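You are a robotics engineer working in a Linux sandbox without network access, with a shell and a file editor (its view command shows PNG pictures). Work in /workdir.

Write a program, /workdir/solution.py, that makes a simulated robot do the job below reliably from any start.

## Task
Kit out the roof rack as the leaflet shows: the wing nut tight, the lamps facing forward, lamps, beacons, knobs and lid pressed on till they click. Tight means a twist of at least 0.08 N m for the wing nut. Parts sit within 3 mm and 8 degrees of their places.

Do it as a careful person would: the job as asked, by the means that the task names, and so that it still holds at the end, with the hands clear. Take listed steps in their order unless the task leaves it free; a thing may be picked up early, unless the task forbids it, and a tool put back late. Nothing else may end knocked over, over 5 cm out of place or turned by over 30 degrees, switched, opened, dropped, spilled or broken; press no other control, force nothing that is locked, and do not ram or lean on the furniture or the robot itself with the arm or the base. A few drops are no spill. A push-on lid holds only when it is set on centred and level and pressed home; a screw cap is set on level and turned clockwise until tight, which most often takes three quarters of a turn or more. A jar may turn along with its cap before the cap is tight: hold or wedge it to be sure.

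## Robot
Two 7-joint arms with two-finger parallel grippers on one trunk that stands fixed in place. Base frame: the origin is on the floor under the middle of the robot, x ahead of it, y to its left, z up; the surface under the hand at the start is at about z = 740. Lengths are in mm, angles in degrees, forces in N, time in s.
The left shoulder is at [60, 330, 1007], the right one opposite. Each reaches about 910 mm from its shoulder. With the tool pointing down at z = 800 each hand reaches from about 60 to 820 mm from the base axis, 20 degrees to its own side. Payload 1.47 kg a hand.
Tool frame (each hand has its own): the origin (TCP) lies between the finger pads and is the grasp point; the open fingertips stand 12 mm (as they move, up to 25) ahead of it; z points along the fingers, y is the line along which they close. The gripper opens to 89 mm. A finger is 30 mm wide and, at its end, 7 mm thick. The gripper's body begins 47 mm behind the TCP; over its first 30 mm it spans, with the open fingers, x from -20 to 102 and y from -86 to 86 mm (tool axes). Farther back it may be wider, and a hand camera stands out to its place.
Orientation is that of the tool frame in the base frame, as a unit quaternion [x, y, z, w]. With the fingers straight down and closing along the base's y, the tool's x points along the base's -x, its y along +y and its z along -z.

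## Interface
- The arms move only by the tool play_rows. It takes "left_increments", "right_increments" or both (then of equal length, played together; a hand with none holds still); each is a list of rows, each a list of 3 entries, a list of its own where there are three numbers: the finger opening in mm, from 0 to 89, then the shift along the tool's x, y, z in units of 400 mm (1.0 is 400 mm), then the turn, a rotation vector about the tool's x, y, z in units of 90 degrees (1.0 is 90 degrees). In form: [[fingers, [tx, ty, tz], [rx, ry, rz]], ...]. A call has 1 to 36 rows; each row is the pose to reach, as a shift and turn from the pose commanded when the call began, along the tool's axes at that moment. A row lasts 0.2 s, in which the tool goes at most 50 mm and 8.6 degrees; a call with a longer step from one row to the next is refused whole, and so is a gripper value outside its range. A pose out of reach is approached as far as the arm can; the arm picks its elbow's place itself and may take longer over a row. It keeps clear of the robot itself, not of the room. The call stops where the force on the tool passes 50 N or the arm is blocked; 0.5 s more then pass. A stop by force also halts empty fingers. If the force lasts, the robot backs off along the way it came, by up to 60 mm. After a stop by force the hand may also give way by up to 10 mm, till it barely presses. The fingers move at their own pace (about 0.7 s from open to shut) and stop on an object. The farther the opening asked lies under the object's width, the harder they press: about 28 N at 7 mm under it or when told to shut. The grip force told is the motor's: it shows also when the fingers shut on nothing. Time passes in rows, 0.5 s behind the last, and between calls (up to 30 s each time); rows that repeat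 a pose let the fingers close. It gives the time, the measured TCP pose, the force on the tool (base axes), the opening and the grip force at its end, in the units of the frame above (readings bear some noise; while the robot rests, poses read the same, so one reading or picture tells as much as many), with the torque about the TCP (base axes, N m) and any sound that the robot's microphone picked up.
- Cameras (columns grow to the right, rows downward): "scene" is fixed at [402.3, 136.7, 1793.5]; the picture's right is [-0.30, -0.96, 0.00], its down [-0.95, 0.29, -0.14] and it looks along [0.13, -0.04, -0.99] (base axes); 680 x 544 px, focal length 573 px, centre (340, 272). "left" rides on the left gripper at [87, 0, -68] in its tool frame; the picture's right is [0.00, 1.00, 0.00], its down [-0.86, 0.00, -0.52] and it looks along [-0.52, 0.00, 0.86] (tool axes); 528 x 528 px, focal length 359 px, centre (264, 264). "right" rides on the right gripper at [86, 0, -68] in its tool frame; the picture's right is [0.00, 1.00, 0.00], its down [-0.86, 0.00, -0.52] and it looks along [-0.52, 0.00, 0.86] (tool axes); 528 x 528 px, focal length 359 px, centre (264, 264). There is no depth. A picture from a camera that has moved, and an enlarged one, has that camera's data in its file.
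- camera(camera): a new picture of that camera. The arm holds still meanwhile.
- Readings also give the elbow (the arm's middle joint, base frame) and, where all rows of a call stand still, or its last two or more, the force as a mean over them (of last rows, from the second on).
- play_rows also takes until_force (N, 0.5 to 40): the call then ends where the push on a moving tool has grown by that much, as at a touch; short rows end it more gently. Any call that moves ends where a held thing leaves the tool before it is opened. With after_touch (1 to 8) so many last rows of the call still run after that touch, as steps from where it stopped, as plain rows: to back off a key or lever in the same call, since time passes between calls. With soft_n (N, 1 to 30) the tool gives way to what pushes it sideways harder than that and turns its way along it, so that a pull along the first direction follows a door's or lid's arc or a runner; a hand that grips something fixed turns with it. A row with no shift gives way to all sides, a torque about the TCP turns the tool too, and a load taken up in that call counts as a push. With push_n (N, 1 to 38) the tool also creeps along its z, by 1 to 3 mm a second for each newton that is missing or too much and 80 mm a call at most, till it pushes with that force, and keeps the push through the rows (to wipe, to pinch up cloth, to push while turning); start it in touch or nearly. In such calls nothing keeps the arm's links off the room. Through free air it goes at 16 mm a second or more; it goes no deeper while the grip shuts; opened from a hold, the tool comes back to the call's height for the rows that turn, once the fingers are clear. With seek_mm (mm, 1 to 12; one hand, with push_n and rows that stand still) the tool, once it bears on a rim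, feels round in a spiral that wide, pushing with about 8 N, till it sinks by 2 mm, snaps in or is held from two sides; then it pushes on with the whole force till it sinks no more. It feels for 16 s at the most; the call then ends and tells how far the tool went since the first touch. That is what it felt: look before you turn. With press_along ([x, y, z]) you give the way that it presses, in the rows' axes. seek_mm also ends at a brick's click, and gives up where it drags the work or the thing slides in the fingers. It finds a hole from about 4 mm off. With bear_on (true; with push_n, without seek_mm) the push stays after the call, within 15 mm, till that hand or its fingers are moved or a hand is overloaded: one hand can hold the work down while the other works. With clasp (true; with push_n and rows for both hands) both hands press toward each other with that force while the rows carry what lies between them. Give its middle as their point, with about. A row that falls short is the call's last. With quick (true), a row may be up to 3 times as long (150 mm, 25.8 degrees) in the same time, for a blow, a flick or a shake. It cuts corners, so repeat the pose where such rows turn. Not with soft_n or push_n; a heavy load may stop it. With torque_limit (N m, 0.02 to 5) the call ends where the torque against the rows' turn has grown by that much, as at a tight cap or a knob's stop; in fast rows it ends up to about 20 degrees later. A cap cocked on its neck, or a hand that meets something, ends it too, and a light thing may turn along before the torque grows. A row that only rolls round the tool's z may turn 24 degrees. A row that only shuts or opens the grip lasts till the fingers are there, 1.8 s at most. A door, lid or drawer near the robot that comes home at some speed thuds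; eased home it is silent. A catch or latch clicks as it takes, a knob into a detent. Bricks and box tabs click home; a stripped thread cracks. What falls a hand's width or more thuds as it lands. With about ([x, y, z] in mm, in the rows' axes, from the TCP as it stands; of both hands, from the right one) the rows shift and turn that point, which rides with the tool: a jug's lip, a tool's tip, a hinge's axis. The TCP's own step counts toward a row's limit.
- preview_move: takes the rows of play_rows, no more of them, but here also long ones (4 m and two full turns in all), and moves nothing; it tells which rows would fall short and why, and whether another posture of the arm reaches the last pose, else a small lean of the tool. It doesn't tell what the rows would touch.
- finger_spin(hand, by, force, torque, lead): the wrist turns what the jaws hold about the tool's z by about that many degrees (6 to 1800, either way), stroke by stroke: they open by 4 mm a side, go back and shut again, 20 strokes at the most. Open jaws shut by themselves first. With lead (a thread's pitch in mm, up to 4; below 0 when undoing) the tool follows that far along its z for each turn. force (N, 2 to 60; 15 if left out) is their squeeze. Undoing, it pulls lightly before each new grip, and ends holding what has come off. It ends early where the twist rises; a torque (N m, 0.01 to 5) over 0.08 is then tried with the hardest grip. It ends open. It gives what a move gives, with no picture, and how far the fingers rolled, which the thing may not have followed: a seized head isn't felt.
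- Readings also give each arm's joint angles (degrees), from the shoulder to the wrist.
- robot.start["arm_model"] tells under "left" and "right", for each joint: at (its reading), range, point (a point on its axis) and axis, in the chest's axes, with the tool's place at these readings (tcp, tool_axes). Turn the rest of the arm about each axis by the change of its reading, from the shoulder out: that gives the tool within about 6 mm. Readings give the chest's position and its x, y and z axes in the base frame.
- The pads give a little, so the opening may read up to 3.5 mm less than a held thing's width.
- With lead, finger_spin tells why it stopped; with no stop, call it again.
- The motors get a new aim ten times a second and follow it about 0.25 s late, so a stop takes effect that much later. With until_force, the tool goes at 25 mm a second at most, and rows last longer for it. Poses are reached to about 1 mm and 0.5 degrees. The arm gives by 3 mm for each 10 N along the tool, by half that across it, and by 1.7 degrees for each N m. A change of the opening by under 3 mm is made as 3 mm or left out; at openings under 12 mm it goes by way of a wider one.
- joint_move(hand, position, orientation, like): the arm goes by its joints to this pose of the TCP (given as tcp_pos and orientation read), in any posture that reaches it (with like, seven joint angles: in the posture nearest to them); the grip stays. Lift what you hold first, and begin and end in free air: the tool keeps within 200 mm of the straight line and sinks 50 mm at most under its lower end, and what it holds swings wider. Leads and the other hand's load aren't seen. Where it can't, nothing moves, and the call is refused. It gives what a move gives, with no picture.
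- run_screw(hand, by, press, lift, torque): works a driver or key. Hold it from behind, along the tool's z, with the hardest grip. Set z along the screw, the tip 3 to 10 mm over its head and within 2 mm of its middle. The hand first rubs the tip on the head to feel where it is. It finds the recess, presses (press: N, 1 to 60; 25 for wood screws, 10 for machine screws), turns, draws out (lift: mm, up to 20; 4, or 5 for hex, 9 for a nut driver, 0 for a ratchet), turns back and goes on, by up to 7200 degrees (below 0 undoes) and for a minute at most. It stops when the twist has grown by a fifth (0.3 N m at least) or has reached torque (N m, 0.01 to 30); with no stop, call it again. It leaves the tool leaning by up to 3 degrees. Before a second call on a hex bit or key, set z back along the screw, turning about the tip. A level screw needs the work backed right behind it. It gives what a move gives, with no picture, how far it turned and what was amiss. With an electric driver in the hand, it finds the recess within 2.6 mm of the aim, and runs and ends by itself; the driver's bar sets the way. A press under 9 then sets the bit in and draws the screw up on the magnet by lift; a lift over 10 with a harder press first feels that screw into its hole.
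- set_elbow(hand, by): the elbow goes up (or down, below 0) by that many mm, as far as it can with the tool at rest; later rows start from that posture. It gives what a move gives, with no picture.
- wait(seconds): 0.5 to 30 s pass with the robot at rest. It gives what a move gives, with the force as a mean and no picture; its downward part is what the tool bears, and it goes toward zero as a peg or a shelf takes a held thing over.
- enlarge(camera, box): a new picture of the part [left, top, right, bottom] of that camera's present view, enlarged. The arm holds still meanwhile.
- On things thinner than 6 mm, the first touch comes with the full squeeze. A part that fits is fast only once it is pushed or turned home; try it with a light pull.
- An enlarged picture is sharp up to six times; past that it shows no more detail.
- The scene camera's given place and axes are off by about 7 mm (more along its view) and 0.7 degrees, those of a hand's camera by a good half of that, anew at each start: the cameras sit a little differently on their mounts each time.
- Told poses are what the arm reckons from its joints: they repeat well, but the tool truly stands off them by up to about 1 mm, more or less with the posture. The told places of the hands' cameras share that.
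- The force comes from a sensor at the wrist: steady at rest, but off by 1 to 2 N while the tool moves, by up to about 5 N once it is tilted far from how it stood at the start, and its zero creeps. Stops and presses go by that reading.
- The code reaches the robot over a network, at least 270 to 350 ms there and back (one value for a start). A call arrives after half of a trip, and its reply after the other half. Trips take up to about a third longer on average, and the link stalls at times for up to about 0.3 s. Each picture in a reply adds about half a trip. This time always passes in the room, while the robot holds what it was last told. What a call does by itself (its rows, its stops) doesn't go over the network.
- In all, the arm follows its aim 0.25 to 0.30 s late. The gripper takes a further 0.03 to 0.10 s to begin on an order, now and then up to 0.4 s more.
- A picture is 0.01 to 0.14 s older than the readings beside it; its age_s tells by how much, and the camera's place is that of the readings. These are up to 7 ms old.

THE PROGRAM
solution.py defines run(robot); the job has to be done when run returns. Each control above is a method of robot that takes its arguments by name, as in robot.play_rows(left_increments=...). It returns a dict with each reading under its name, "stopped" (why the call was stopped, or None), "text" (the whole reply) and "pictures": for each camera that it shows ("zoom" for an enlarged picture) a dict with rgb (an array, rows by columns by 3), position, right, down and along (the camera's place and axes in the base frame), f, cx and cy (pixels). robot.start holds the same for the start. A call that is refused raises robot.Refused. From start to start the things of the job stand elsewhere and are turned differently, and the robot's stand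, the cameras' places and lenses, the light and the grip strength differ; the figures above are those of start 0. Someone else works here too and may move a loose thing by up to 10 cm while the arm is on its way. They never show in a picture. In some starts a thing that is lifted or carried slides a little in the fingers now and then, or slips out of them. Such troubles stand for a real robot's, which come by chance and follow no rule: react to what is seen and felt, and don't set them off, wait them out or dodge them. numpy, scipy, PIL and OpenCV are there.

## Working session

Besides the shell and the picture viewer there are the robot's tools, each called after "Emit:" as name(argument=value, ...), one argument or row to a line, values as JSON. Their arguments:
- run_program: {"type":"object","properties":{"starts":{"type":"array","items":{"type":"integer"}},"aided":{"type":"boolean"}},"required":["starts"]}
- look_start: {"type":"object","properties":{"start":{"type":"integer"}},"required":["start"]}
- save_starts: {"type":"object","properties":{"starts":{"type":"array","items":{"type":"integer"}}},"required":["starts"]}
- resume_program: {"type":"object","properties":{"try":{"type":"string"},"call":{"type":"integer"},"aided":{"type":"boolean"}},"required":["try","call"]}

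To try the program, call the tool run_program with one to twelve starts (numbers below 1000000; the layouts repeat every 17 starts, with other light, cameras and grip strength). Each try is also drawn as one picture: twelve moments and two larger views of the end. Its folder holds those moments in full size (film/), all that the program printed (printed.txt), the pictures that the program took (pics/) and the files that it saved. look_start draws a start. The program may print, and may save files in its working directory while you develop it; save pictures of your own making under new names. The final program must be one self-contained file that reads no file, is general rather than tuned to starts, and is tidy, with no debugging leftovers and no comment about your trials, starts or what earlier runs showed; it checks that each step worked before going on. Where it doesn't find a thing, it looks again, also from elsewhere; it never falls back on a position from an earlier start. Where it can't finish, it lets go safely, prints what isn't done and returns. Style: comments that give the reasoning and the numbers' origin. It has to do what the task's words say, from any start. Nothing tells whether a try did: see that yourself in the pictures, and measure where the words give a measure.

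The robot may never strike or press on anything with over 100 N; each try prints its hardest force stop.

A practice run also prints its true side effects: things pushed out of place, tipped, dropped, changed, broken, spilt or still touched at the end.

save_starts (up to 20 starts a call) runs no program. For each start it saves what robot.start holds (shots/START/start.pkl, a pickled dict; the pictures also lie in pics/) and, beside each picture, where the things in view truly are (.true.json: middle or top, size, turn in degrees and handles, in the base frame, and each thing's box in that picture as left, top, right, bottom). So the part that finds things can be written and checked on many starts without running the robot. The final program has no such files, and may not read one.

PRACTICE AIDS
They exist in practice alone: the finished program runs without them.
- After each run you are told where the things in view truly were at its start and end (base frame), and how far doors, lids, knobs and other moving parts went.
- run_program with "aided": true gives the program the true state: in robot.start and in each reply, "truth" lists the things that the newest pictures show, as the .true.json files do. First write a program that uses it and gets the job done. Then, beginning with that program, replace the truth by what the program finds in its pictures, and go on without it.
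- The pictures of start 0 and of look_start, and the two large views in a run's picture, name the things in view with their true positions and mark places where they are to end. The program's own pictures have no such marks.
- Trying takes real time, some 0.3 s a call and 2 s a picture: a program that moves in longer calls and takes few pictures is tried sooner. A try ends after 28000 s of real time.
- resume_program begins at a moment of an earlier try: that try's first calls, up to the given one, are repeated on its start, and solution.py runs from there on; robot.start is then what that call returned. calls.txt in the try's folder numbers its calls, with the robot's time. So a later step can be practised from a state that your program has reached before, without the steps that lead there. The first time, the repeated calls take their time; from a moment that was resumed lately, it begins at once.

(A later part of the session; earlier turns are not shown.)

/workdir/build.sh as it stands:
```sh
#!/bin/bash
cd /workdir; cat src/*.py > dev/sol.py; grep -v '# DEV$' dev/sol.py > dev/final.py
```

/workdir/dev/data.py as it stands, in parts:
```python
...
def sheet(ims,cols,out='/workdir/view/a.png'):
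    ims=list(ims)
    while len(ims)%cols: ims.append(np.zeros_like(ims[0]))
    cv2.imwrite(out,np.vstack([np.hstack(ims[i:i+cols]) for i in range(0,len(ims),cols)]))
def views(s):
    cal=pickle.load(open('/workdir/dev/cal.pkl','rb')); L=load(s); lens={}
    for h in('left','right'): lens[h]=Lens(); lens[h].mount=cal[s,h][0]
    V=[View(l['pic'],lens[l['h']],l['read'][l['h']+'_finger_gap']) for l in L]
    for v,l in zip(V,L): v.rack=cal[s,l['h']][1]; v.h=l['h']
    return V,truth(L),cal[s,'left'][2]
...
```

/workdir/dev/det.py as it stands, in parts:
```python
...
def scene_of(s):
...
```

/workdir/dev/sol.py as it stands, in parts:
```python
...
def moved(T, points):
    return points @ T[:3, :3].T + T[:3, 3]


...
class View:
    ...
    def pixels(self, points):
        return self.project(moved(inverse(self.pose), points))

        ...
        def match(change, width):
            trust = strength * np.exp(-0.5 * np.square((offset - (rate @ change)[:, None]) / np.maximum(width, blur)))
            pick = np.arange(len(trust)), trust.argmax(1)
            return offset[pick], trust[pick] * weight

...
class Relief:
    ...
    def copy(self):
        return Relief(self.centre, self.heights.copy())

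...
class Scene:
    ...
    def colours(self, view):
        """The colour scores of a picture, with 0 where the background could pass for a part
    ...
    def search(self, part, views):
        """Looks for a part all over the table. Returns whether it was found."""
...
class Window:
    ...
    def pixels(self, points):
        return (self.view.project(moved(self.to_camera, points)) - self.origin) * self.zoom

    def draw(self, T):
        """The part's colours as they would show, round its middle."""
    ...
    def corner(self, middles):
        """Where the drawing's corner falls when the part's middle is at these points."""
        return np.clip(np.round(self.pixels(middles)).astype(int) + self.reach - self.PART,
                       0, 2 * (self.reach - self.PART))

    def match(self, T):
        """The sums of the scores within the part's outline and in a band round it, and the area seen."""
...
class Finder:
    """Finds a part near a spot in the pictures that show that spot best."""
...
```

```bash
cd /workdir; cat src/e_finder.py; cat dev/det.py; cat dev/kin.py
```

```text
# ---------------------------------------------------------------------------------------------
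# Finding how a part lies: first by its coloured outline, then by its edges.
# ---------------------------------------------------------------------------------------------

# A find has a pose, its colour match and share of edges found, both up to 1, and its evidence.
Find = collections.namedtuple('Find', 'pose colour edges evidence')
LIKELY, SURE = 0.3, 0.6


class Window:
    """The colour scores round one spot of a picture, scaled so that the part is 36 pixels long."""
    PART, PLAY = 24, 14

    def __init__(self, view, scores, kind, spot):
        self.view, self.kind, self.to_camera = view, kind, inverse(view.pose)
        spot = moved(self.to_camera, spot)
        # Off the picture's middle, a thing is drawn out by the slant of its ray.
        self.zoom = 18 / (kind.shape.radius * view.f / spot[2] * np.linalg.norm(spot) / spot[2])
        self.origin, self.names = view.project(spot), sorted(scores)
        self.reach = self.PART + self.PLAY + int(200 / kind.shape.radius)
        offsets = (np.arange(2 * self.reach) + 0.5 - self.reach) / self.zoom
        at = (np.stack(np.meshgrid(offsets, offsets), -1) + self.origin - 0.5).astype('f4')
        stack = np.dstack([scores[name] for name in self.names])
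        known = cv2.remap(np.isfinite(stack[..., 0]).astype('f4'), at, None, cv2.INTER_LINEAR)
        stack = cv2.GaussianBlur(np.nan_to_num(stack), (0, 0), max(0.4 / self.zoom, 0.3))
        self.scores = cv2.remap(stack, at, None, cv2.INTER_LINEAR).reshape(at.shape[:2] + (-1,))
        self.known = known
        self.shown = known[self.reach - 14:self.reach + 14, self.reach - 14:self.reach + 14].mean()

    def pixels(self, points):
        return (self.view.project(moved(self.to_camera, points)) - self.origin) * self.zoom

    def draw(self, T):
        """The part's colours as they would show, round its middle."""
        shape, eye = self.kind.shape, moved(inverse(T), self.view.pose[:3, 3])
        uv = self.pixels(moved(T, shape.corners)) - self.pixels(moved(T, shape.middle)) + self.PART
        canvas = np.zeros((2 * self.PART, 2 * self.PART), 'u1')
        for k in np.argsort(-np.linalg.norm(shape.centres - eye, axis=1)):
            paint(canvas, [uv[shape.starts[k]:shape.starts[k + 1]]], self.names.index(self.kind.colours[k]) + 1)
        return (canvas[..., None] == np.arange(1, len(self.names) + 1)).astype('f4')

    def corner(self, middles):
        """Where the drawing's corner falls when the part's middle is at these points."""
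        return np.clip(np.round(self.pixels(middles)).astype(int) + self.reach - self.PART,
                       0, 2 * (self.reach - self.PART))

    def match(self, T):
        """The sums of the scores within the part's outline and in a band round it, and the area seen."""
        drawing = self.draw(T)
        x, y = self.corner(moved(T, self.kind.shape.middle))
        scores, known = (m[y:y + 2 * self.PART, x:x + 2 * self.PART] for m in (self.scores, self.known))
        inside, plain = drawing.sum(2), drawing @ [name != 'pale' for name in self.names]
        band = cv2.dilate(inside, disc(5)) - cv2.dilate(inside, disc(1))
        spill = np.sum(band * scores[..., self.names.index(self.kind.colours[0])].clip(0))
        return np.array([np.sum(drawing * scores), spill, np.sum(plain * known), np.sum(plain)])


class Finder:
    """Finds a part near a spot in the pictures that show that spot best."""

    def __init__(self, scene, part, views, spot):
        self.scene, self.part, self.kind, self.spot = scene, part, part.kind, spot
        views = [view for view in views if np.all(np.abs(view.pixels(spot) / view.size - 0.5) < 0.5)]
        windows = [Window(view, scene.unclaimed(view, part), part.kind, spot) for view in views]
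        self.windows = sorted((w for w in windows if w.shown > 0.4), key=lambda w: w.zoom / w.shown ** 3)[:3]
        self.sights = [(w.view, self.kind.shape, scene.veil(w.view, part)) for w in self.windows]

    def agreement(self, T):
        """How well the colours bear a pose out, up to 1, and how many pictures' worth of it was seen."""
        inside, spill, seen, whole = sum(window.match(T) for window in self.windows)
        return (inside - spill) / max(seen, 1), seen / max(whole, 1) * len(self.windows)

    def outline_matches(self):
        """The poses whose outlines match best: every way of resting at every yaw, then tilted from
        the best of these, as a part may lie over the board's edge."""
        shape = self.kind.shape
        steps = np.linspace(-1, 1, 25) * (9 + shape.radius * 0.4)
        xy = box(self.spot[0] + steps, self.spot[1] + steps, [0])
        around = self.scene.ground.at(box(self.spot[0] + steps * 2, self.spot[1] + steps * 2, [0]))
        levels = np.unique(np.round(around - self.scene.table)) + self.scene.table
        feet = np.vstack([xy + level * Z for level in levels])
        # One picture cannot tell the height, so the level right under the part is favoured a little.
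        favour = -4 * np.minimum(np.abs(self.scene.ground.at(feet) - feet[:, 2]), 9) / 9

        def place(R):
            rise = -moved(R, shape.corners - shape.middle)[:, 2].min()
            middles, total = feet + rise * Z, favour
            T = shift(middles[len(xy) // 2]) @ R @ shift(-shape.middle)
            for window in self.windows:
                x, y = window.corner(middles).T
                total = total + cv2.matchTemplate(window.scores, window.draw(T), cv2.TM_CCORR)[y, x]
            return total.max(), R, shift(middles[total.argmax()]) @ R @ shift(-shape.middle)

        starts = []
        for rest in self.kind.rests:
            period = 360 if abs(rest[2]) < 1 else 360 // self.kind.fold if self.kind.fold else 1
            tries = [place(turn(Z, yaw) @ swing(rest, Z)) for yaw in range(0, period, 15)]
            starts += [t for k, t in enumerate(tries) if t[0] >= max(tries[k - 1][0], tries[(k + 1) % len(tries)][0])]
        starts.sort(key=lambda t: -t[0])
        poses = []
        for start in starts[:5]:
            if start[0] < 0.6 * starts[0][0]:
                break
            climbed = start
            for step in 12, 12, 12, 6, 6, 3:
                tries = [place(turn(axis, sign * step) @ climbed[1]) for axis in (X, Y, Z) for sign in (1, -1)]
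                climbed = max([climbed] + tries, key=lambda t: t[0])
            poses.append(climbed[2])
            if angle_between(start[1][2, :3], climbed[1][2, :3]) > 5:
                poses.append(start[2])
        return poses

    def refine(self, T, spread, reaches):
        """Fits a pose to the edges. It turns about its middle; each picture may be off by 0.3 mm."""
        middle = moved(T, self.kind.shape.middle)
        cameras = [w.to_camera for w in self.windows]

        def place(x):
            return [shift(*error, 0) @ camera @ about(middle, nudge(x[:6])) @ T
                    for camera, error in zip(cameras, x[6:].reshape(-1, 2))]

        x, found, sought = fit_edges(self.sights, place, list(spread) + [0.3, 0.3] * len(cameras), reaches)
        T = about(middle, nudge(x[:6])) @ T
        colour, seen = self.agreement(T)
        # Evidence weighs poses against each other: edges found count for one, edges missed against it.
        evidence = found.sum() - 0.4 * sought.sum() + colour * seen * 6 * self.kind.shape.radius
        return Find(T, colour * min(1, seen / 0.6), found.sum() / max(sought.sum(), 1), evidence)

    def settle(self, found):
        """A part that lies within 6 degrees of a way of resting is taken to lie just so, if the edges agree."""
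        up = found.pose[2, :3]
        rests = self.kind.rests + [unit(up * [1, 1, 0] + 1e-6 * X)] * (self.kind.holds[0][0] is None)
        rest = min(rests, key=lambda r: angle_between(r, up))
        if angle_between(rest, up) < 6:
            level = about(moved(found.pose, self.kind.shape.middle), swing(found.pose[:3, :3] @ rest, Z)) @ found.pose
            level = self.refine(level, [1, 1, 1, 0.01, 0.01, 3], (1, 0.6))
            if level.edges > found.edges - 0.05:
                return level
        return found

    def follow(self, T):
        """Corrects a pose that is known to a millimetre or two."""
        return self.settle(self.refine(T, [2, 2, 1.5, 4, 4, 6], (2.5, 1.2, 0.7))) if self.windows else None

    def best(self):
        finds = [self.follow(T) for T in self.outline_matches()] if self.windows else []
        return max(finds, key=lambda found: found.evidence, default=None)
from data import *
NAMES={'wheel':'spare wheel','cooler':'model cooler','lid':'cooler lid','sand ladder':'sand ladder','gas bottle':'model gas bottle','extinguisher':'model fire extinguisher','beacon':'beacon','wing nut':'wing nut','lamp':'spot lamp','knob':'ladder knob'}
def scene_of(s):
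    V,T,o=views(s)
    for h in('left','right'):
        vs=[v for v in V if v.h==h]; c=[]
        for v in vs:
            P=moved(v.rack,box(np.arange(5,105,5),np.arange(-30,70,5),[0])); uv=v.pixels(P); ok=(uv>2).all(1)&(uv<526).all(1)&~v.behind_jaws(moved(inverse(v.pose),P))
            c.append(v.smooth[uv[ok,1].astype(int),uv[ok,0].astype(int)])
        vs[0].lens.grey=np.median(np.vstack(c),0)
    rack=o@shift(0,0.5,-0.4)
    return V,T,o,Scene(rack,find_leaflet(V,rack))
if __name__=='__main__':
  for s in map(int,sys.argv[1:]):
    t0=time.time(); V,T,o,sc=scene_of(s)
    r=find_rack(V,740); print(s,'rack',six(inverse(o)@r),'leaflet',moved(inverse(o),sc.leaflet[0])[[0,4]].mean(0))
    out=[]
    for p in sc.parts:
        LOG.clear(); ok=sc.search(p,V); cs=','.join('%.2f'%f.colour for n,f in LOG)
        if not ok: out.append(f'{p.kind.name} MISSING {cs}'); continue
        c=[x for x in T if x['name']==NAMES.get(p.kind.name,'model jerry can')]
        x=min(c,key=lambda x:np.linalg.norm(p.middle-x['centre'])) if c else None
        q=max(f.colour for n,f in LOG)
        d=np.linalg.norm(p.middle-x['centre']) if x else 999
        tilt=angle_between(p.pose[:3,2],Z)
        bad=(d>5 or abs(tilt-x['tilt'])>15) if x else True
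        if d>20 and p.kind in(LAMP,): bad=False
        if bad or q<.5 or (len(LOG)>1 and p.kind not in (LAMP,KNOB,BEACON)): out.append(f"{p.kind.name} d{d:.1f} tilt {tilt:.0f}/{x['tilt'] if x else ''} q{cs}")
    print('  ',round(time.time()-t0),'s',' | '.join(out),flush=True)
    pickle.dump([p.pose for p in sc.parts],open(f'/tmp/det{s}.pkl','wb'))
import numpy as np
from scipy.spatial.transform import Rotation

def turn(axis, degrees):
    axis = np.asarray(axis, float)
    return Rotation.from_rotvec(axis / np.linalg.norm(axis) * degrees, degrees=True).as_matrix()
def pose(R=np.eye(3), p=(0, 0, 0)):
    T = np.eye(4); T[:3, :3] = R; T[:3, 3] = p
    return T
X, Y, Z = np.eye(3)
def skew(v):
    return np.array([[0, -v[2], v[1]], [v[2], 0, -v[0]], [-v[1], v[0], 0]])

class Arm:
    def __init__(self, model, chest):
        self.at = np.radians(model['at'])
        self.low, self.high = np.radians(model['range']).T
        self.axis = np.array([a / np.linalg.norm(a) for a in np.array(model['axis'])])
        self.point = np.array(model['point']) + chest
        self.tool = pose(Rotation.from_matrix(np.array(model['tool_axes']).T).as_matrix(), np.array(model['tcp']) + chest)
        self.cross = np.array([skew(a) for a in self.axis])
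    def forward(self, q):
        n = len(q)
        R, p = np.tile(np.eye(3), (n, 1, 1)), np.zeros((n, 3))
        points, axes = np.empty((n, 7, 3)), np.empty((n, 7, 3))
        sin, cos = np.sin(q - self.at), np.cos(q - self.at)
        for j, K in enumerate(self.cross):
            points[:, j] = R @ self.point[j] + p
            axes[:, j] = R @ self.axis[j]
            R = R @ (np.eye(3) + sin[:, j, None, None] * K + (1 - cos[:, j, None, None]) * (K @ K))
            p = points[:, j] - R @ self.point[j]
        T = np.tile(np.eye(4), (n, 1, 1))
        T[:, :3, :3] = R @ self.tool[:3, :3]
        T[:, :3, 3] = R @ self.tool[:3, 3] + p
        return T, points, axes
    def solve(self, goals, q, rounds=40, tidy=0.2):
        q = np.array(np.broadcast_to(q, (len(goals), 7)))
        for k in range(rounds + 1):
            T, points, axes = self.forward(q)
            miss = np.hstack([(goals[:, :3, 3] - T[:, :3, 3]) / 300,
                              Rotation.from_matrix(goals[:, :3, :3] @ T[:, :3, :3].transpose(0, 2, 1)).as_rotvec()])
            if k == rounds: break
            J = np.concatenate([np.cross(axes, T[:, None, :3, 3] - points) / 300, axes], 2).transpose(0, 2, 1)
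            drift = np.zeros_like(q)
            if k < rounds - 5:
                drift[:, 2] = -tidy * q[:, 2]
            Jt = J.transpose(0, 2, 1)
            step = drift + (Jt @ np.linalg.solve(J @ Jt + 1e-3 * np.eye(6), miss[..., None] - J @ drift[..., None]))[..., 0]
            q += step / np.maximum(1, np.abs(step).max(1, keepdims=True) / 0.4)
            q[:, 6] = (q[:, 6] + np.pi) % (2 * np.pi) - np.pi
            q[:, :6] = np.clip(q[:, :6], self.low[:6], self.high[:6])
        good = (np.linalg.norm(miss[:, :3], axis=1) < 1 / 300) & (np.linalg.norm(miss[:, 3:], axis=1) < 0.01)
        return q, good
```

```bash
cd /workdir; cat dev/data.py dev/lib0.py dev/ed.py dev/cal.py; cat solution.py; ls runs; ls view | head -50
```

```text
import sys,pickle,glob,time; sys.path.insert(0,'/workdir/dev')
from sol import *
np.set_printoptions(precision=2,suppress=True,linewidth=170)
def load(s): return pickle.load(open(glob.glob(f'/workdir/runs/00[89]_start{s}/log.pkl')[0],'rb'))
def truth(L):
    T={}
    for l in L:
        for t in l['truth'] or []:
            if not any(n==t['name'] and np.linalg.norm(np.subtract(c,t['centre']))<4 for n,c in T): T[t['name'],tuple(t['centre'])]=t
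    return list(T.values())
def six(T): return np.r_[T[:3,3],rotation_vector(T)]
def overlay(view,items,zoom=1,gamma=.6):
    im=cv2.resize((255*(view.rgb[...,::-1]/255.)**gamma).astype('u1'),None,fx=zoom,fy=zoom,interpolation=cv2.INTER_CUBIC)
    for shape,T in items:
        C=inverse(view.pose)@T
        for u,v in view.project(moved(C,shape.points[shape.showing(inverse(C)[:3,3])]))*zoom-.5:
            if abs(u)<5000 and abs(v)<5000: cv2.circle(im,(int(u*16),int(v*16)),10,(0,255,0),-1,cv2.LINE_AA,4)
    return im
def sheet(ims,cols,out='/workdir/view/a.png'):
    ims=list(ims)
    while len(ims)%cols: ims.append(np.zeros_like(ims[0]))
    cv2.imwrite(out,np.vstack([np.hstack(ims[i:i+cols]) for i in range(0,len(ims),cols)]))
def views(s):
    cal=pickle.load(open('/workdir/dev/cal.pkl','rb')); L=load(s); lens={}
    for h in('left','right'): lens[h]=Lens(); lens[h].mount=cal[s,h][0]
    V=[View(l['pic'],lens[l['h']],l['read'][l['h']+'_finger_gap']) for l in L]
    for v,l in zip(V,L): v.rack=cal[s,l['h']][1]; v.h=l['h']
    return V,truth(L),cal[s,'left'][2]
def ortho(v,z,us,vs,frame=None):
    U,W=np.meshgrid(us,vs,indexing='ij'); P=moved(v.rack if frame is None else frame,np.stack([U,W,np.full(U.shape,z)],-1).reshape(-1,3))
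    uv=v.pixels(P); im=cv2.remap(v.smooth,(uv-.5).reshape(U.shape+(2,)).astype('f4'),None,cv2.INTER_LINEAR)
    bad=(uv<1).any(1)|(uv>527).any(1)|v.behind_jaws(moved(inverse(v.pose),P))
    im[bad.reshape(U.shape)]=np.nan
    return im
PAL=dict(red=(0,0,255),orange=(0,128,255),yellow=(0,255,255),green=(0,255,0),teal=(200,200,0),blue=(255,0,0),black=(255,0,255),white=(255,255,255))
def classmap(sc,v):
    S=sc.colours(v); im=(v.rgb.mean(2,keepdims=True)*.5+np.zeros(3))
    for n,c in PAL.items():
        a=np.nan_to_num(S[n]).clip(0)[...,None]; im=im*(1-a)+a*np.array(c)
    im[np.isnan(S['red'])]*=[1,.6,.3]
    return im.astype('u1')
import numpy as np, time, pickle, os
from scipy.spatial.transform import Rotation as Rot
DOWN=np.diag([-1.,1,-1])
def rz(a): return Rot.from_euler('z',a,degrees=True).as_matrix()
def ry(a): return Rot.from_euler('y',a,degrees=True).as_matrix()
def rx(a): return Rot.from_euler('x',a,degrees=True).as_matrix()
class B:
    def __init__(s,robot):
        s.r=robot; s.last=robot.start; s.g={'left':89,'right':89}
    def pose(s,h):
        return np.array(s.last[h+'_tcp_pos']),Rot.from_quat(s.last[h+'_orientation']).as_matrix()
    def move(s,h,p,R,g=None,step=40,**kw):
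        if g is not None: s.g[h]=g
        p0,R0=s.pose(h)
        d=R0.T@(np.array(p,float)-p0); w=Rot.from_matrix(R0.T@R).as_rotvec(degrees=True)
        n=int(max(1,np.ceil(np.linalg.norm(d)/step),np.ceil(np.linalg.norm(w)/8)))
        rows=[[s.g[h],list(d*k/n/400),list(w*k/n/90)] for k in range(1,n+1)]
        t=time.time()
        s.last=s.r.play_rows(**{h+'_increments':rows},**kw)
        p1,R1=s.pose(h)
        print('move',h,np.round(p,1),'err',np.round(p1-p,2),np.round(Rot.from_matrix(R1@R.T).as_rotvec(degrees=True),2),s.last['stopped'],list(s.last.get('pictures',{})),'t',s.last['t'],'F',s.last[h+'_contact_force'],round(time.time()-t,2))
        return s.last
    def proj(s,h,P):
        p,R=s.pose(h)
        Rc=R@np.array([[0,-.8558,-.5174],[1,0,0],[0,-.5174,.8558]])
        c=p+R@np.array([86.5,0,-68])
        q=Rc.T@(np.array(P,float)-c)
        f=s.r.start['pictures'][h]['f']
        return 264+f*q[0]/q[2],264+f*q[1]/q[2],f/q[2]
    def zoom(s,h,P,mm,tag=''):
        u,v,k=s.proj(h,P); w=max(44,min(264,mm*k/2))
        u=np.clip(u,w,528-w); v=np.clip(v,w,528-w)
        r=s.r.enlarge(camera=h,box=[int(u-w),int(v-w),int(u-w)+int(2*w),int(v-w)+int(2*w)])
        s.log(h,r['pictures']['zoom'],tag,r)
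    def cam(s,h,tag='',hand=None):
        r=s.r.camera(camera=h); s.log(h,r['pictures'][h],tag,r)
    def log(s,h,pic,tag,r):
        if not hasattr(s,'L'): s.L=[]
        s.L.append(dict(h=h,pic=pic,tag=tag,truth=r.get('truth'),read={k:v for k,v in s.last.items() if k not in('pictures','text','truth')}))
    def save(s): pickle.dump(s.L,open('log.pkl','wb'))
    def jm(s,h,p,R,seed=None):
        import kin
        a=kin.Arm(s.r.start['arm_model'][h],np.array(s.r.start['chest position']))
        q,ok=a.solve(kin.pose(R,p)[None],a.at if seed is None else np.radians(seed))
        t=time.time(); t0=s.last['t']
        try:
            s.last=s.r.joint_move(hand=h,position=list(map(float,p)),orientation=list(Rot.from_matrix(R).as_quat()),like=list(np.degrees(q[0])))
        except s.r.Refused as e:
            print('refused',h,p,ok,np.degrees(q[0]).round(),e); return False
        p1,R1=s.pose(h)
        print('jm',h,ok,np.degrees(q[0]).round(),np.round(s.last[h+'_joint angles']),'err',np.round(p1-p,2),s.last['stopped'],'dt',round(s.last['t']-t0,1),round(time.time()-t,2))
        return True
    def grip(s,h,g):
        s.g[h]=g
        s.last=s.r.play_rows(**{h+'_increments':[[g,[0,0,0],[0,0,0]]]})
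        print('grip',g,s.last[h+'_finger_gap'],s.last[h+'_gripper_force'],s.last['t'])
CAMR=np.array([[0,-.8558,-.5174],[1,0,0],[0,-.5174,.8558]]); CAMP=np.array([86.5,0,-68])
def aim(target,c,up):
    """tool pose whose camera at c looks at target with picture-up along up"""
    z=np.array(target,float)-c; z/=np.linalg.norm(z); x=np.cross(z,up); x/=np.linalg.norm(x); y=np.cross(z,x)
    R=np.array([x,y,z]).T@CAMR.T
    return np.array(c)-R@CAMP,R
def sub(f,a,b,n=1):
    s=open('/workdir/src/'+f).read(); assert a in s,(f,a); open('/workdir/src/'+f,'w').write(s.replace(a,b) if n==0 else s.replace(a,b,n))
def between(f,a,b,new):
    s=open('/workdir/src/'+f).read(); i=s.index(a); j=s.index(b,i) if b else len(s); open('/workdir/src/'+f,'w').write(s[:i]+new+s[j:])
from data import *
out={}
for s in range(102,119):
    L=load(s); T=truth(L)
    lad=max([t for t in T if t['name']=='sand ladder'],key=lambda t:t['centre'][1])['centre']
    o=shift(lad[0]+67,lad[1]-275,770)
    for h in('left','right'):
        t=time.time(); lens=Lens()
        V=[View(l['pic'],lens,l['read'][h+'_finger_gap']) for l in L if l['h']==h]
        lens.mount=find_fingers(V[3:]); m0=lens.mount
        RV=[v for v in V if ((v.pixels(o[:3,3])>60)&(v.pixels(o[:3,3])<468)).all()]
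        v=V[4]; x,f,n=fit_edges([(v,RACK,v.behind_jaws)],lambda x:[inverse(v.pose)@o@nudge(x)],[9,9,9,.3,.3,2],(6,2,1),True)
        lens.mount,rack,share=calibrate(V[3:],RV,o@nudge(x))
        print(s,h[0],len(RV),six(inverse(MOUNT)@m0),six(inverse(MOUNT)@lens.mount),six(inverse(o)@rack),round(share,2),round(time.time()-t,1))
        out[s,h]=(lens.mount,rack,o)
pickle.dump(out,open('cal.pkl','wb'))
import sys; sys.path.insert(0,'/workdir/dev')
from lib0 import *
import kin
def run(robot):
    sys.stdout=open('log.txt','w',buffering=1)
    b=B(robot)
    T=robot.start['truth']
    print([(t['name'],t['centre']) for t in T])
    b.jm('left',(300,420,1050),DOWN)
    a=kin.Arm(robot.start['arm_model']['right'],np.array(robot.start['chest position']))
    def views(h,name,c,mm,dirs,dist=215):
        a=kin.Arm(robot.start['arm_model'][h],np.array(robot.start['chest position']))
        c=np.array(c,float)
        for az,el in dirs:
            d=np.array([np.cos(np.radians(az))*np.cos(np.radians(el)),np.sin(np.radians(az))*np.cos(np.radians(el)),np.sin(np.radians(el))])
            up=-np.array([np.cos(np.radians(az)),np.sin(np.radians(az)),0])+np.array([0,0,.01])
            p,R=aim(c,c+dist*d,-up if False else up)
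            # camera upside down: hand on the far side would point down; take whichever has the more vertical tool
            p2,R2=aim(c,c+dist*d,-up)
            if R2[2,2]<R[2,2]: p,R=p2,R2
            q,ok=a.solve(kin.pose(R,p)[None],a.at)
            if not ok[0] or p[2]<850 or p[0]>800: print('skip',name,az,el,ok,p); continue
            if b.jm(h,p,R): b.zoom(h,c,mm,f'{name} {az} {el}')
    D=[(180,88),(180,45),(-90,45),(-135,50),(90,55),(-30,55)]
    views('right','bottle',(688,-161,772),66,D)
    views('right','lid',(698,-84,755),80,D)
    views('right','can',(589,-71,772),66,D)
    views('right','ext',(786,24,763),60,[(180,88),(180,60),(-110,45),(-140,55)])
    b.jm('right',(300,-420,1050),DOWN)
    views('left','ext',(786,24,763),60,[(110,45),(140,50),(90,60)])
    views('left','cooler',(736,189,762),85,[(180,88),(180,45),(90,45),(135,50),(-120,55)])
    views('left','wheel',(780,351,762),110,[(180,88),(180,45),(120,45),(-130,50)])
    views('left','ladder',(547,314,762),150,[(180,88),(180,45),(90,45),(-90,45),(0,50)])
    views('left','nut',(463,354,755),45,[(180,88),(180,45),(90,45),(-90,45),(0,50)])
    b.save()
002_start0
003_start0
004_start0
005_start0
005_start17
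006_start0
007_start0
007_start17
008_start102
008_start103
008_start104
008_start105
008_start106
008_start107
008_start108
008_start109
008_start110
009_start111
009_start112
009_start113
009_start114
009_start115
009_start116
009_start117
009_start118
010_start0
011_start0
a.png
all.png
m0.png
m1.png
m2.png
m3.png
```

View /workdir/start0/pics/000_scene.png

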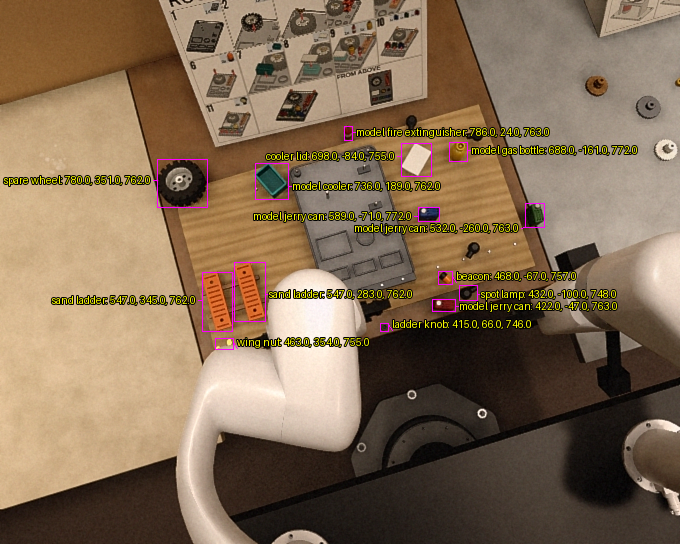

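```bash
cd /workdir/dev; export OMP_NUM_THREADS=1 OPENBLAS_NUM_THREADS=1; ../build.sh; cat > /tmp/t.py <<'E'
from data import *
V,T,o=views(102)
for t in T: print(t)
sheet([cv2.resize(v.rgb[...,::-1],None,fx=.75,fy=.75) for v in V],4)
E
PYTHONPATH=. python3 /tmp/t.py
```

```text
Traceback (most recent call last):
  File "/tmp/t.py", line 1, in <module>
    from data import *
  File "/workdir/dev/data.py", line 2, in <module>
    from sol import *
  File "/workdir/dev/sol.py", line 4, in <module>
    import cv2
ModuleNotFoundError: No module named 'cv2'
```

View /workdir/view/a.png

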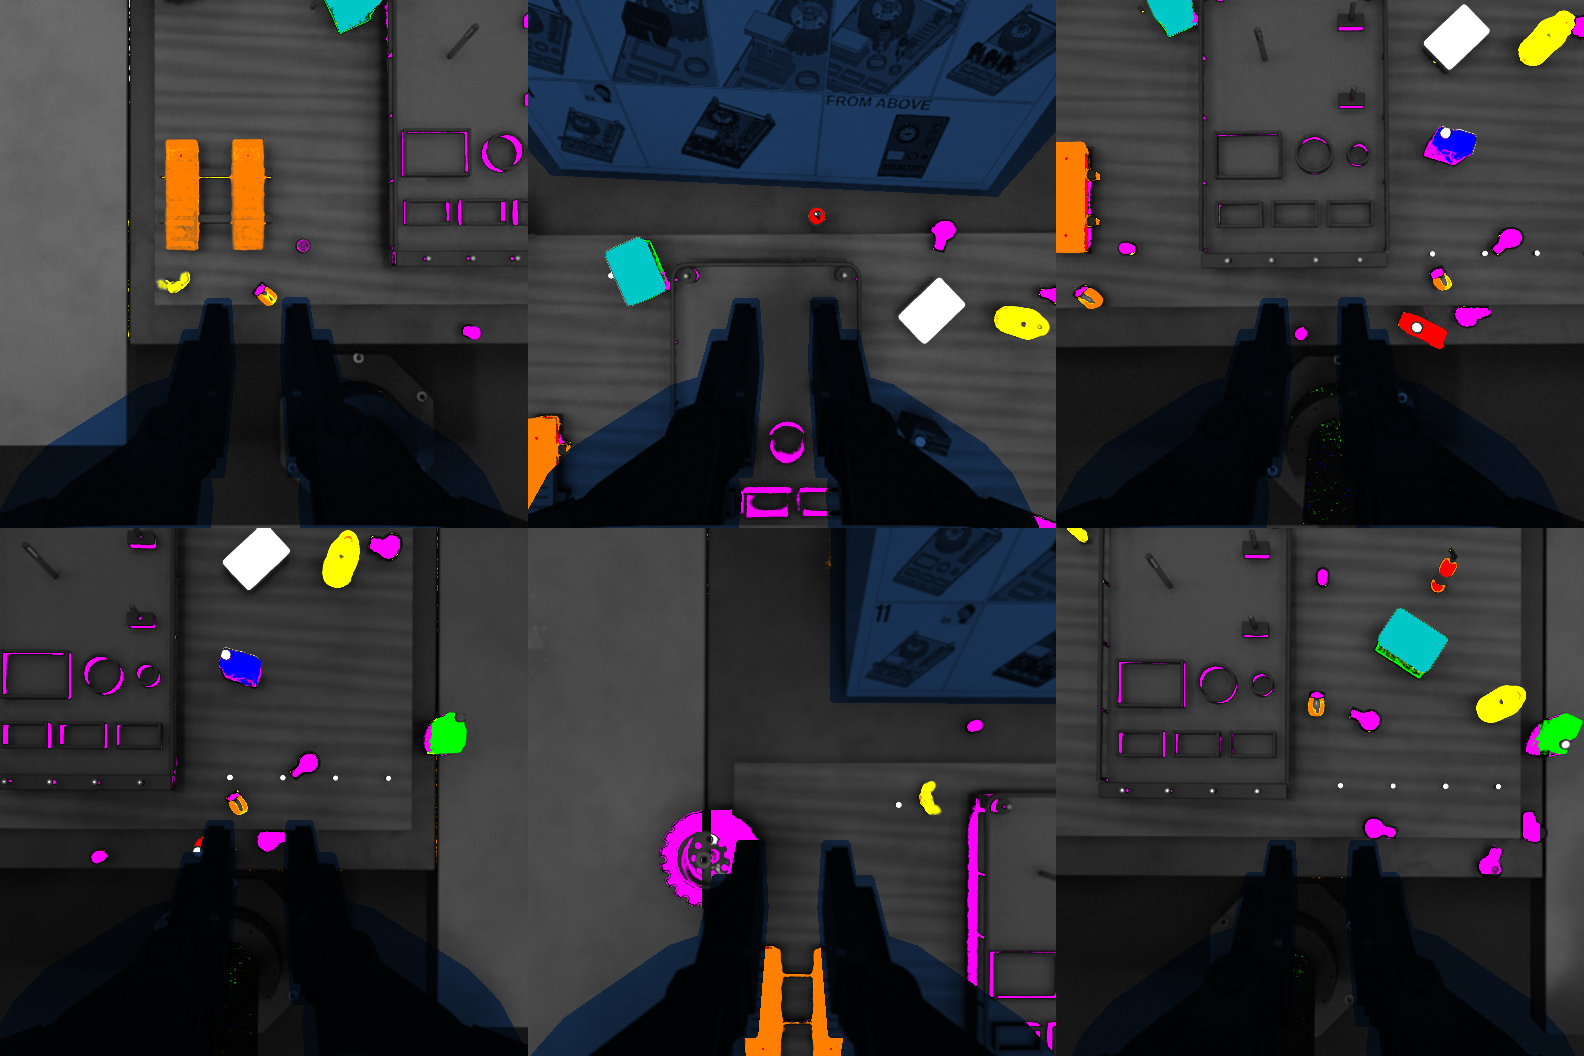

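```bash
cd /workdir/dev; export OMP_NUM_THREADS=1 OPENBLAS_NUM_THREADS=1; echo $PYTHONPATH; cp /tmp/t.py t.py; python3 t.py
```

```text
{'name': 'model jerry can', 'centre': [422.0, -47.0, 763.0], 'size': [35.0, 17.0, 47.0], 'yaw': 66.0, 'tilt': 0, 'foot_top_z': [740.0, 787.0]}
{'name': 'model jerry can', 'centre': [532.0, -260.0, 763.0], 'size': [35.0, 17.0, 47.0], 'yaw': -6.0, 'tilt': 0, 'foot_top_z': [740.0, 787.0]}
{'name': 'model jerry can', 'centre': [589.0, -71.0, 772.0], 'size': [35.0, 17.0, 47.0], 'yaw': 72.0, 'tilt': 0, 'foot_top_z': [749.0, 796.0]}
{'name': 'model cooler', 'centre': [736.0, 189.0, 762.0], 'size': [54.0, 36.0, 26.0], 'yaw': -156.0, 'tilt': 0, 'foot_top_z': [749.0, 775.0]}
{'name': 'model gas bottle', 'centre': [688.0, -161.0, 772.0], 'size': [27.0, 27.0, 47.0], 'yaw': 32.0, 'tilt': 0, 'foot_top_z': [749.0, 796.0]}
{'name': 'model fire extinguisher', 'centre': [786.0, 24.0, 763.0], 'size': [15.0, 15.0, 46.0], 'yaw': -174.0, 'tilt': 0, 'foot_top_z': [740.0, 785.0]}
{'name': 'spare wheel', 'centre': [780.0, 351.0, 762.0], 'size': [84.0, 84.0, 30.0], 'yaw': -158.0, 'tilt': 13, 'foot_top_z': [735.0, 790.0]}
{'name': 'sand ladder', 'centre': [547.0, 345.0, 762.0], 'size': [30.0, 104.0, 6.0], 'yaw': -90.0, 'tilt': 0, 'foot_top_z': [759.0, 765.0]}
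{'name': 'sand ladder', 'centre': [547.0, 283.0, 762.0], 'size': [30.0, 104.0, 6.0], 'yaw': -90.0, 'tilt': 0, 'foot_top_z': [759.0, 765.0]}
{'name': 'cooler lid', 'centre': [698.0, -84.0, 755.0], 'size': [55.0, 37.0, 12.0], 'yaw': -47.0, 'tilt': 0, 'foot_top_z': [749.0, 761.0]}
{'name': 'wing nut', 'centre': [464.0, 354.0, 755.0], 'size': [32.0, 13.0, 16.0], 'yaw': 106.0, 'tilt': 90, 'foot_top_z': [749.0, 762.0]}
{'name': 'ladder knob', 'centre': [415.0, 66.0, 746.0], 'size': [14.0, 14.0, 12.0], 'yaw': 115.0, 'tilt': 180, 'foot_top_z': [740.0, 752.0]}
{'name': 'ladder knob', 'centre': [499.0, 231.0, 755.0], 'size': [14.0, 14.0, 12.0], 'yaw': 27.0, 'tilt': 0, 'foot_top_z': [749.0, 761.0]}
{'name': 'beacon', 'centre': [468.0, -67.0, 757.0], 'size': [16.0, 16.0, 22.0], 'yaw': -149.0, 'tilt': 93, 'foot_top_z': [748.0, 765.0]}
{'name': 'beacon', 'centre': [453.0, 267.0, 757.0], 'size': [16.0, 16.0, 22.0], 'yaw': -132.0, 'tilt': 93, 'foot_top_z': [748.0, 765.0]}
{'name': 'spot lamp', 'centre': [432.0, -100.0, 748.0], 'size': [22.0, 16.0, 32.0], 'yaw': -164.0, 'tilt': 90, 'foot_top_z': [740.0, 756.0]}
{'name': 'spot lamp', 'centre': [712.0, -206.0, 757.0], 'size': [22.0, 16.0, 32.0], 'yaw': -8.0, 'tilt': 90, 'foot_top_z': [749.0, 765.0]}
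{'name': 'spot lamp', 'centre': [503.0, -131.0, 757.0], 'size': [22.0, 16.0, 32.0], 'yaw': 39.0, 'tilt': 90, 'foot_top_z': [749.0, 765.0]}
```

View /workdir/view/a.png

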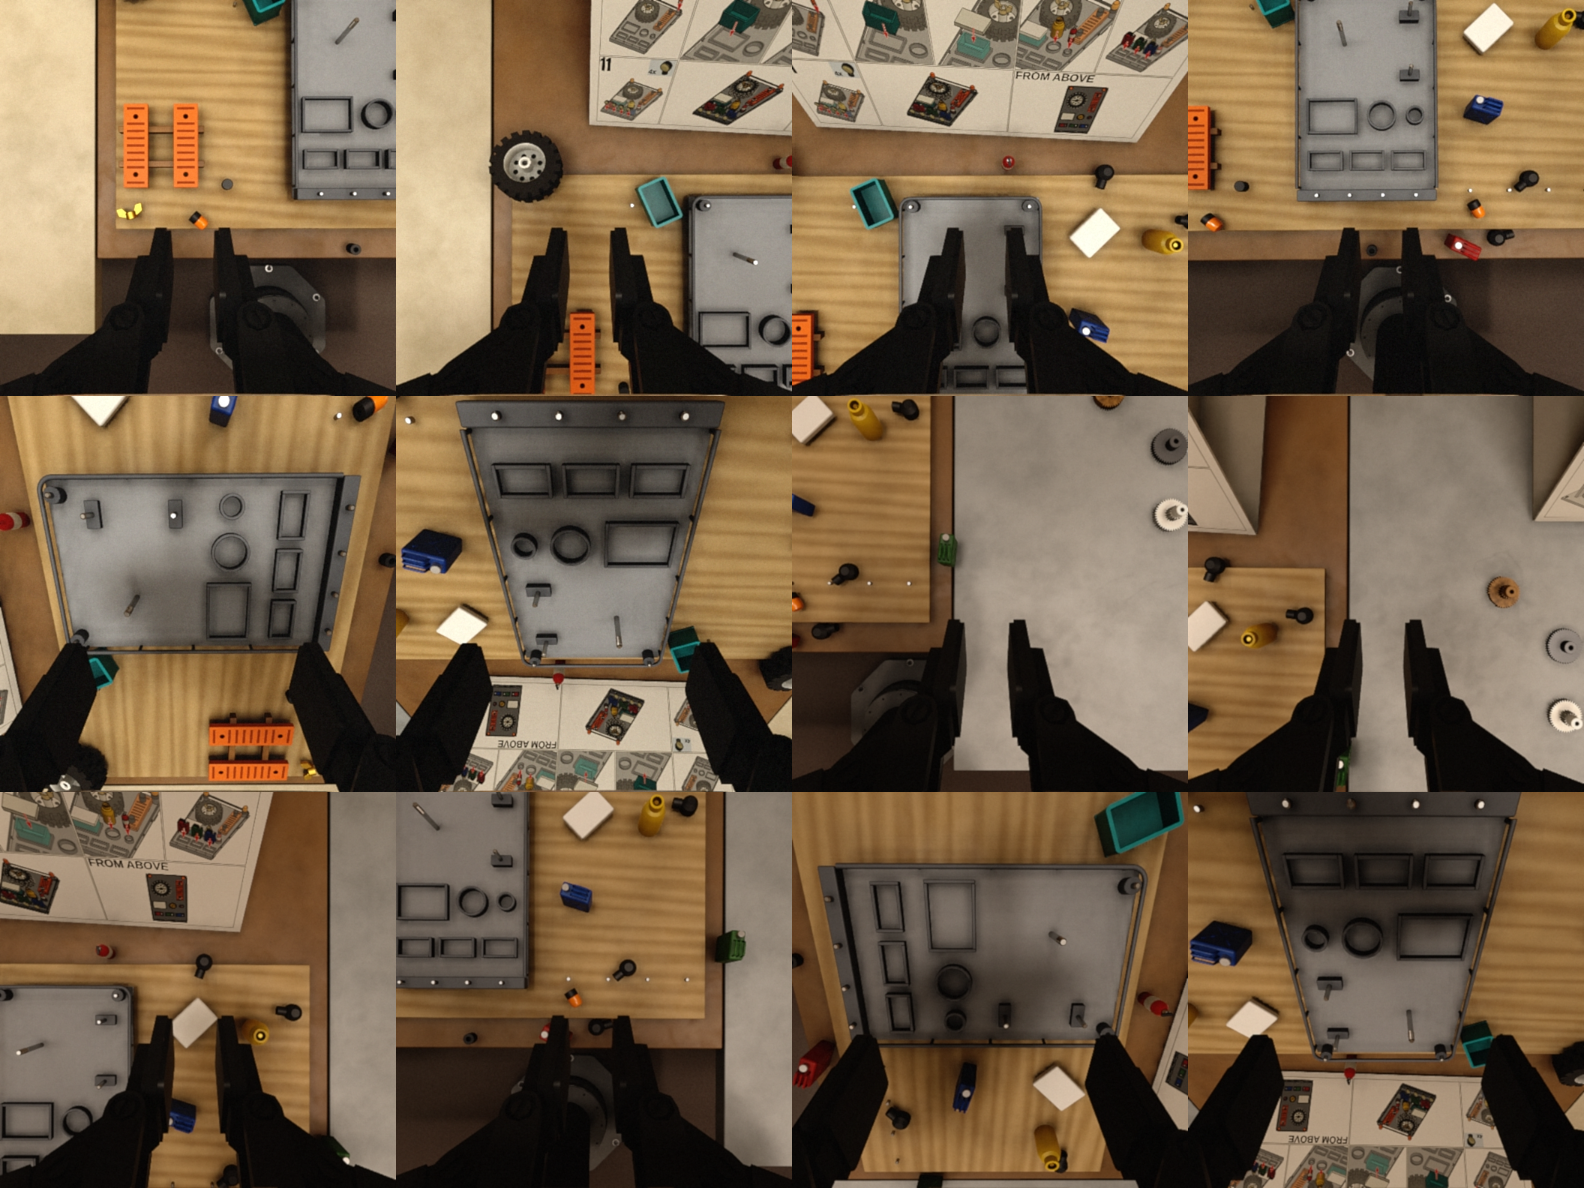

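```bash
cd /workdir/dev; export OMP_NUM_THREADS=1 OPENBLAS_NUM_THREADS=1; cat > t.py <<'E'
from det import *
s=int(sys.argv[1])
V,T,o,sc=scene_of(s)
ims=[]
for p in sc.parts:
    LOG.clear(); ok=sc.search(p,V)
    if p.kind in (EXTINGUISHER,BEACON,NUT,LAMP,KNOB) and LOG:
        f=max([f for n,f in LOG],key=lambda f:f.colour)
        F=Finder(sc,p,V,moved(f.pose,p.kind.shape.middle))
        print(p.kind.name,round(f.colour,2),round(f.edges,2),[w.match(f.pose).round() for w in F.windows])
        row=[]
        for w in F.windows:
            x,y=w.corner(moved(f.pose,p.kind.shape.middle)); k=w.names.index(p.kind.colours[0])
            S=w.scores[y:y+48,x:x+48,k]; D=w.draw(f.pose)[...,k]
            im=np.dstack([(-S).clip(0)*255,S.clip(0)*255,D*160]).astype('u1')
            off=(np.arange(48)+.5-24)/w.zoom; c=w.view.pixels(moved(f.pose,p.kind.shape.middle))
            ph=cv2.remap(w.view.rgb[...,::-1].copy(),(np.stack(np.meshgrid(off,off),-1)+c-.5).astype('f4'),None,cv2.INTER_CUBIC)
            row+=[cv2.resize((255*(ph/255)**.6).astype('u1'),None,fx=2.5,fy=2.5),cv2.resize(im,None,fx=2.5,fy=2.5,interpolation=0)]
        while len(row)<6: row.append(row[0]*0)
        ims+=row
sheet(ims,12)
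E
python3 t.py 102
```

```text
extinguisher 0.05 0.61 [array([-15.,   0., 172., 172.], dtype=float32), array([-17.,   0., 141., 141.], dtype=float32), array([ 51.,   0., 175., 197.], dtype=float32)]
beacon 0.2 0.71 [array([144.,   0., 566., 566.], dtype=float32), array([ 96.,   0., 613., 613.], dtype=float32)]
beacon 0.2 0.71 [array([144.,   0., 566., 566.], dtype=float32), array([ 96.,   0., 613., 613.], dtype=float32)]
wing nut 0.65 0.72 [array([206.,   2., 353., 353.], dtype=float32), array([159.,   0., 208., 251.], dtype=float32)]
lamp 0.51 0.69 [array([218.,   0., 482., 482.], dtype=float32), array([286.,   1., 554., 554.], dtype=float32), array([302.,   0., 505., 551.], dtype=float32)]
lamp 0.57 0.27 [array([363.,  72., 515., 515.], dtype=float32), array([419.,  82., 516., 516.], dtype=float32), array([268.,  36., 488., 488.], dtype=float32)]
lamp 0.33 0.75 [array([180.,   0., 520., 520.], dtype=float32), array([196.,   0., 541., 541.], dtype=float32), array([154.,   0., 550., 550.], dtype=float32)]
lamp 0.24 0.69 [array([141.,   0., 506., 506.], dtype=float32), array([101.,   0., 541., 541.], dtype=float32), array([116.,   0., 513., 513.], dtype=float32)]
knob 0.61 0.4 [array([590., 182., 788., 788.], dtype=float32), array([730., 134., 791., 791.], dtype=float32), array([597., 215., 719., 719.], dtype=float32)]
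knob 0.54 0.49 [array([565., 145., 730., 730.], dtype=float32), array([558., 123., 722., 722.], dtype=float32), array([517., 173., 839., 839.], dtype=float32)]
```

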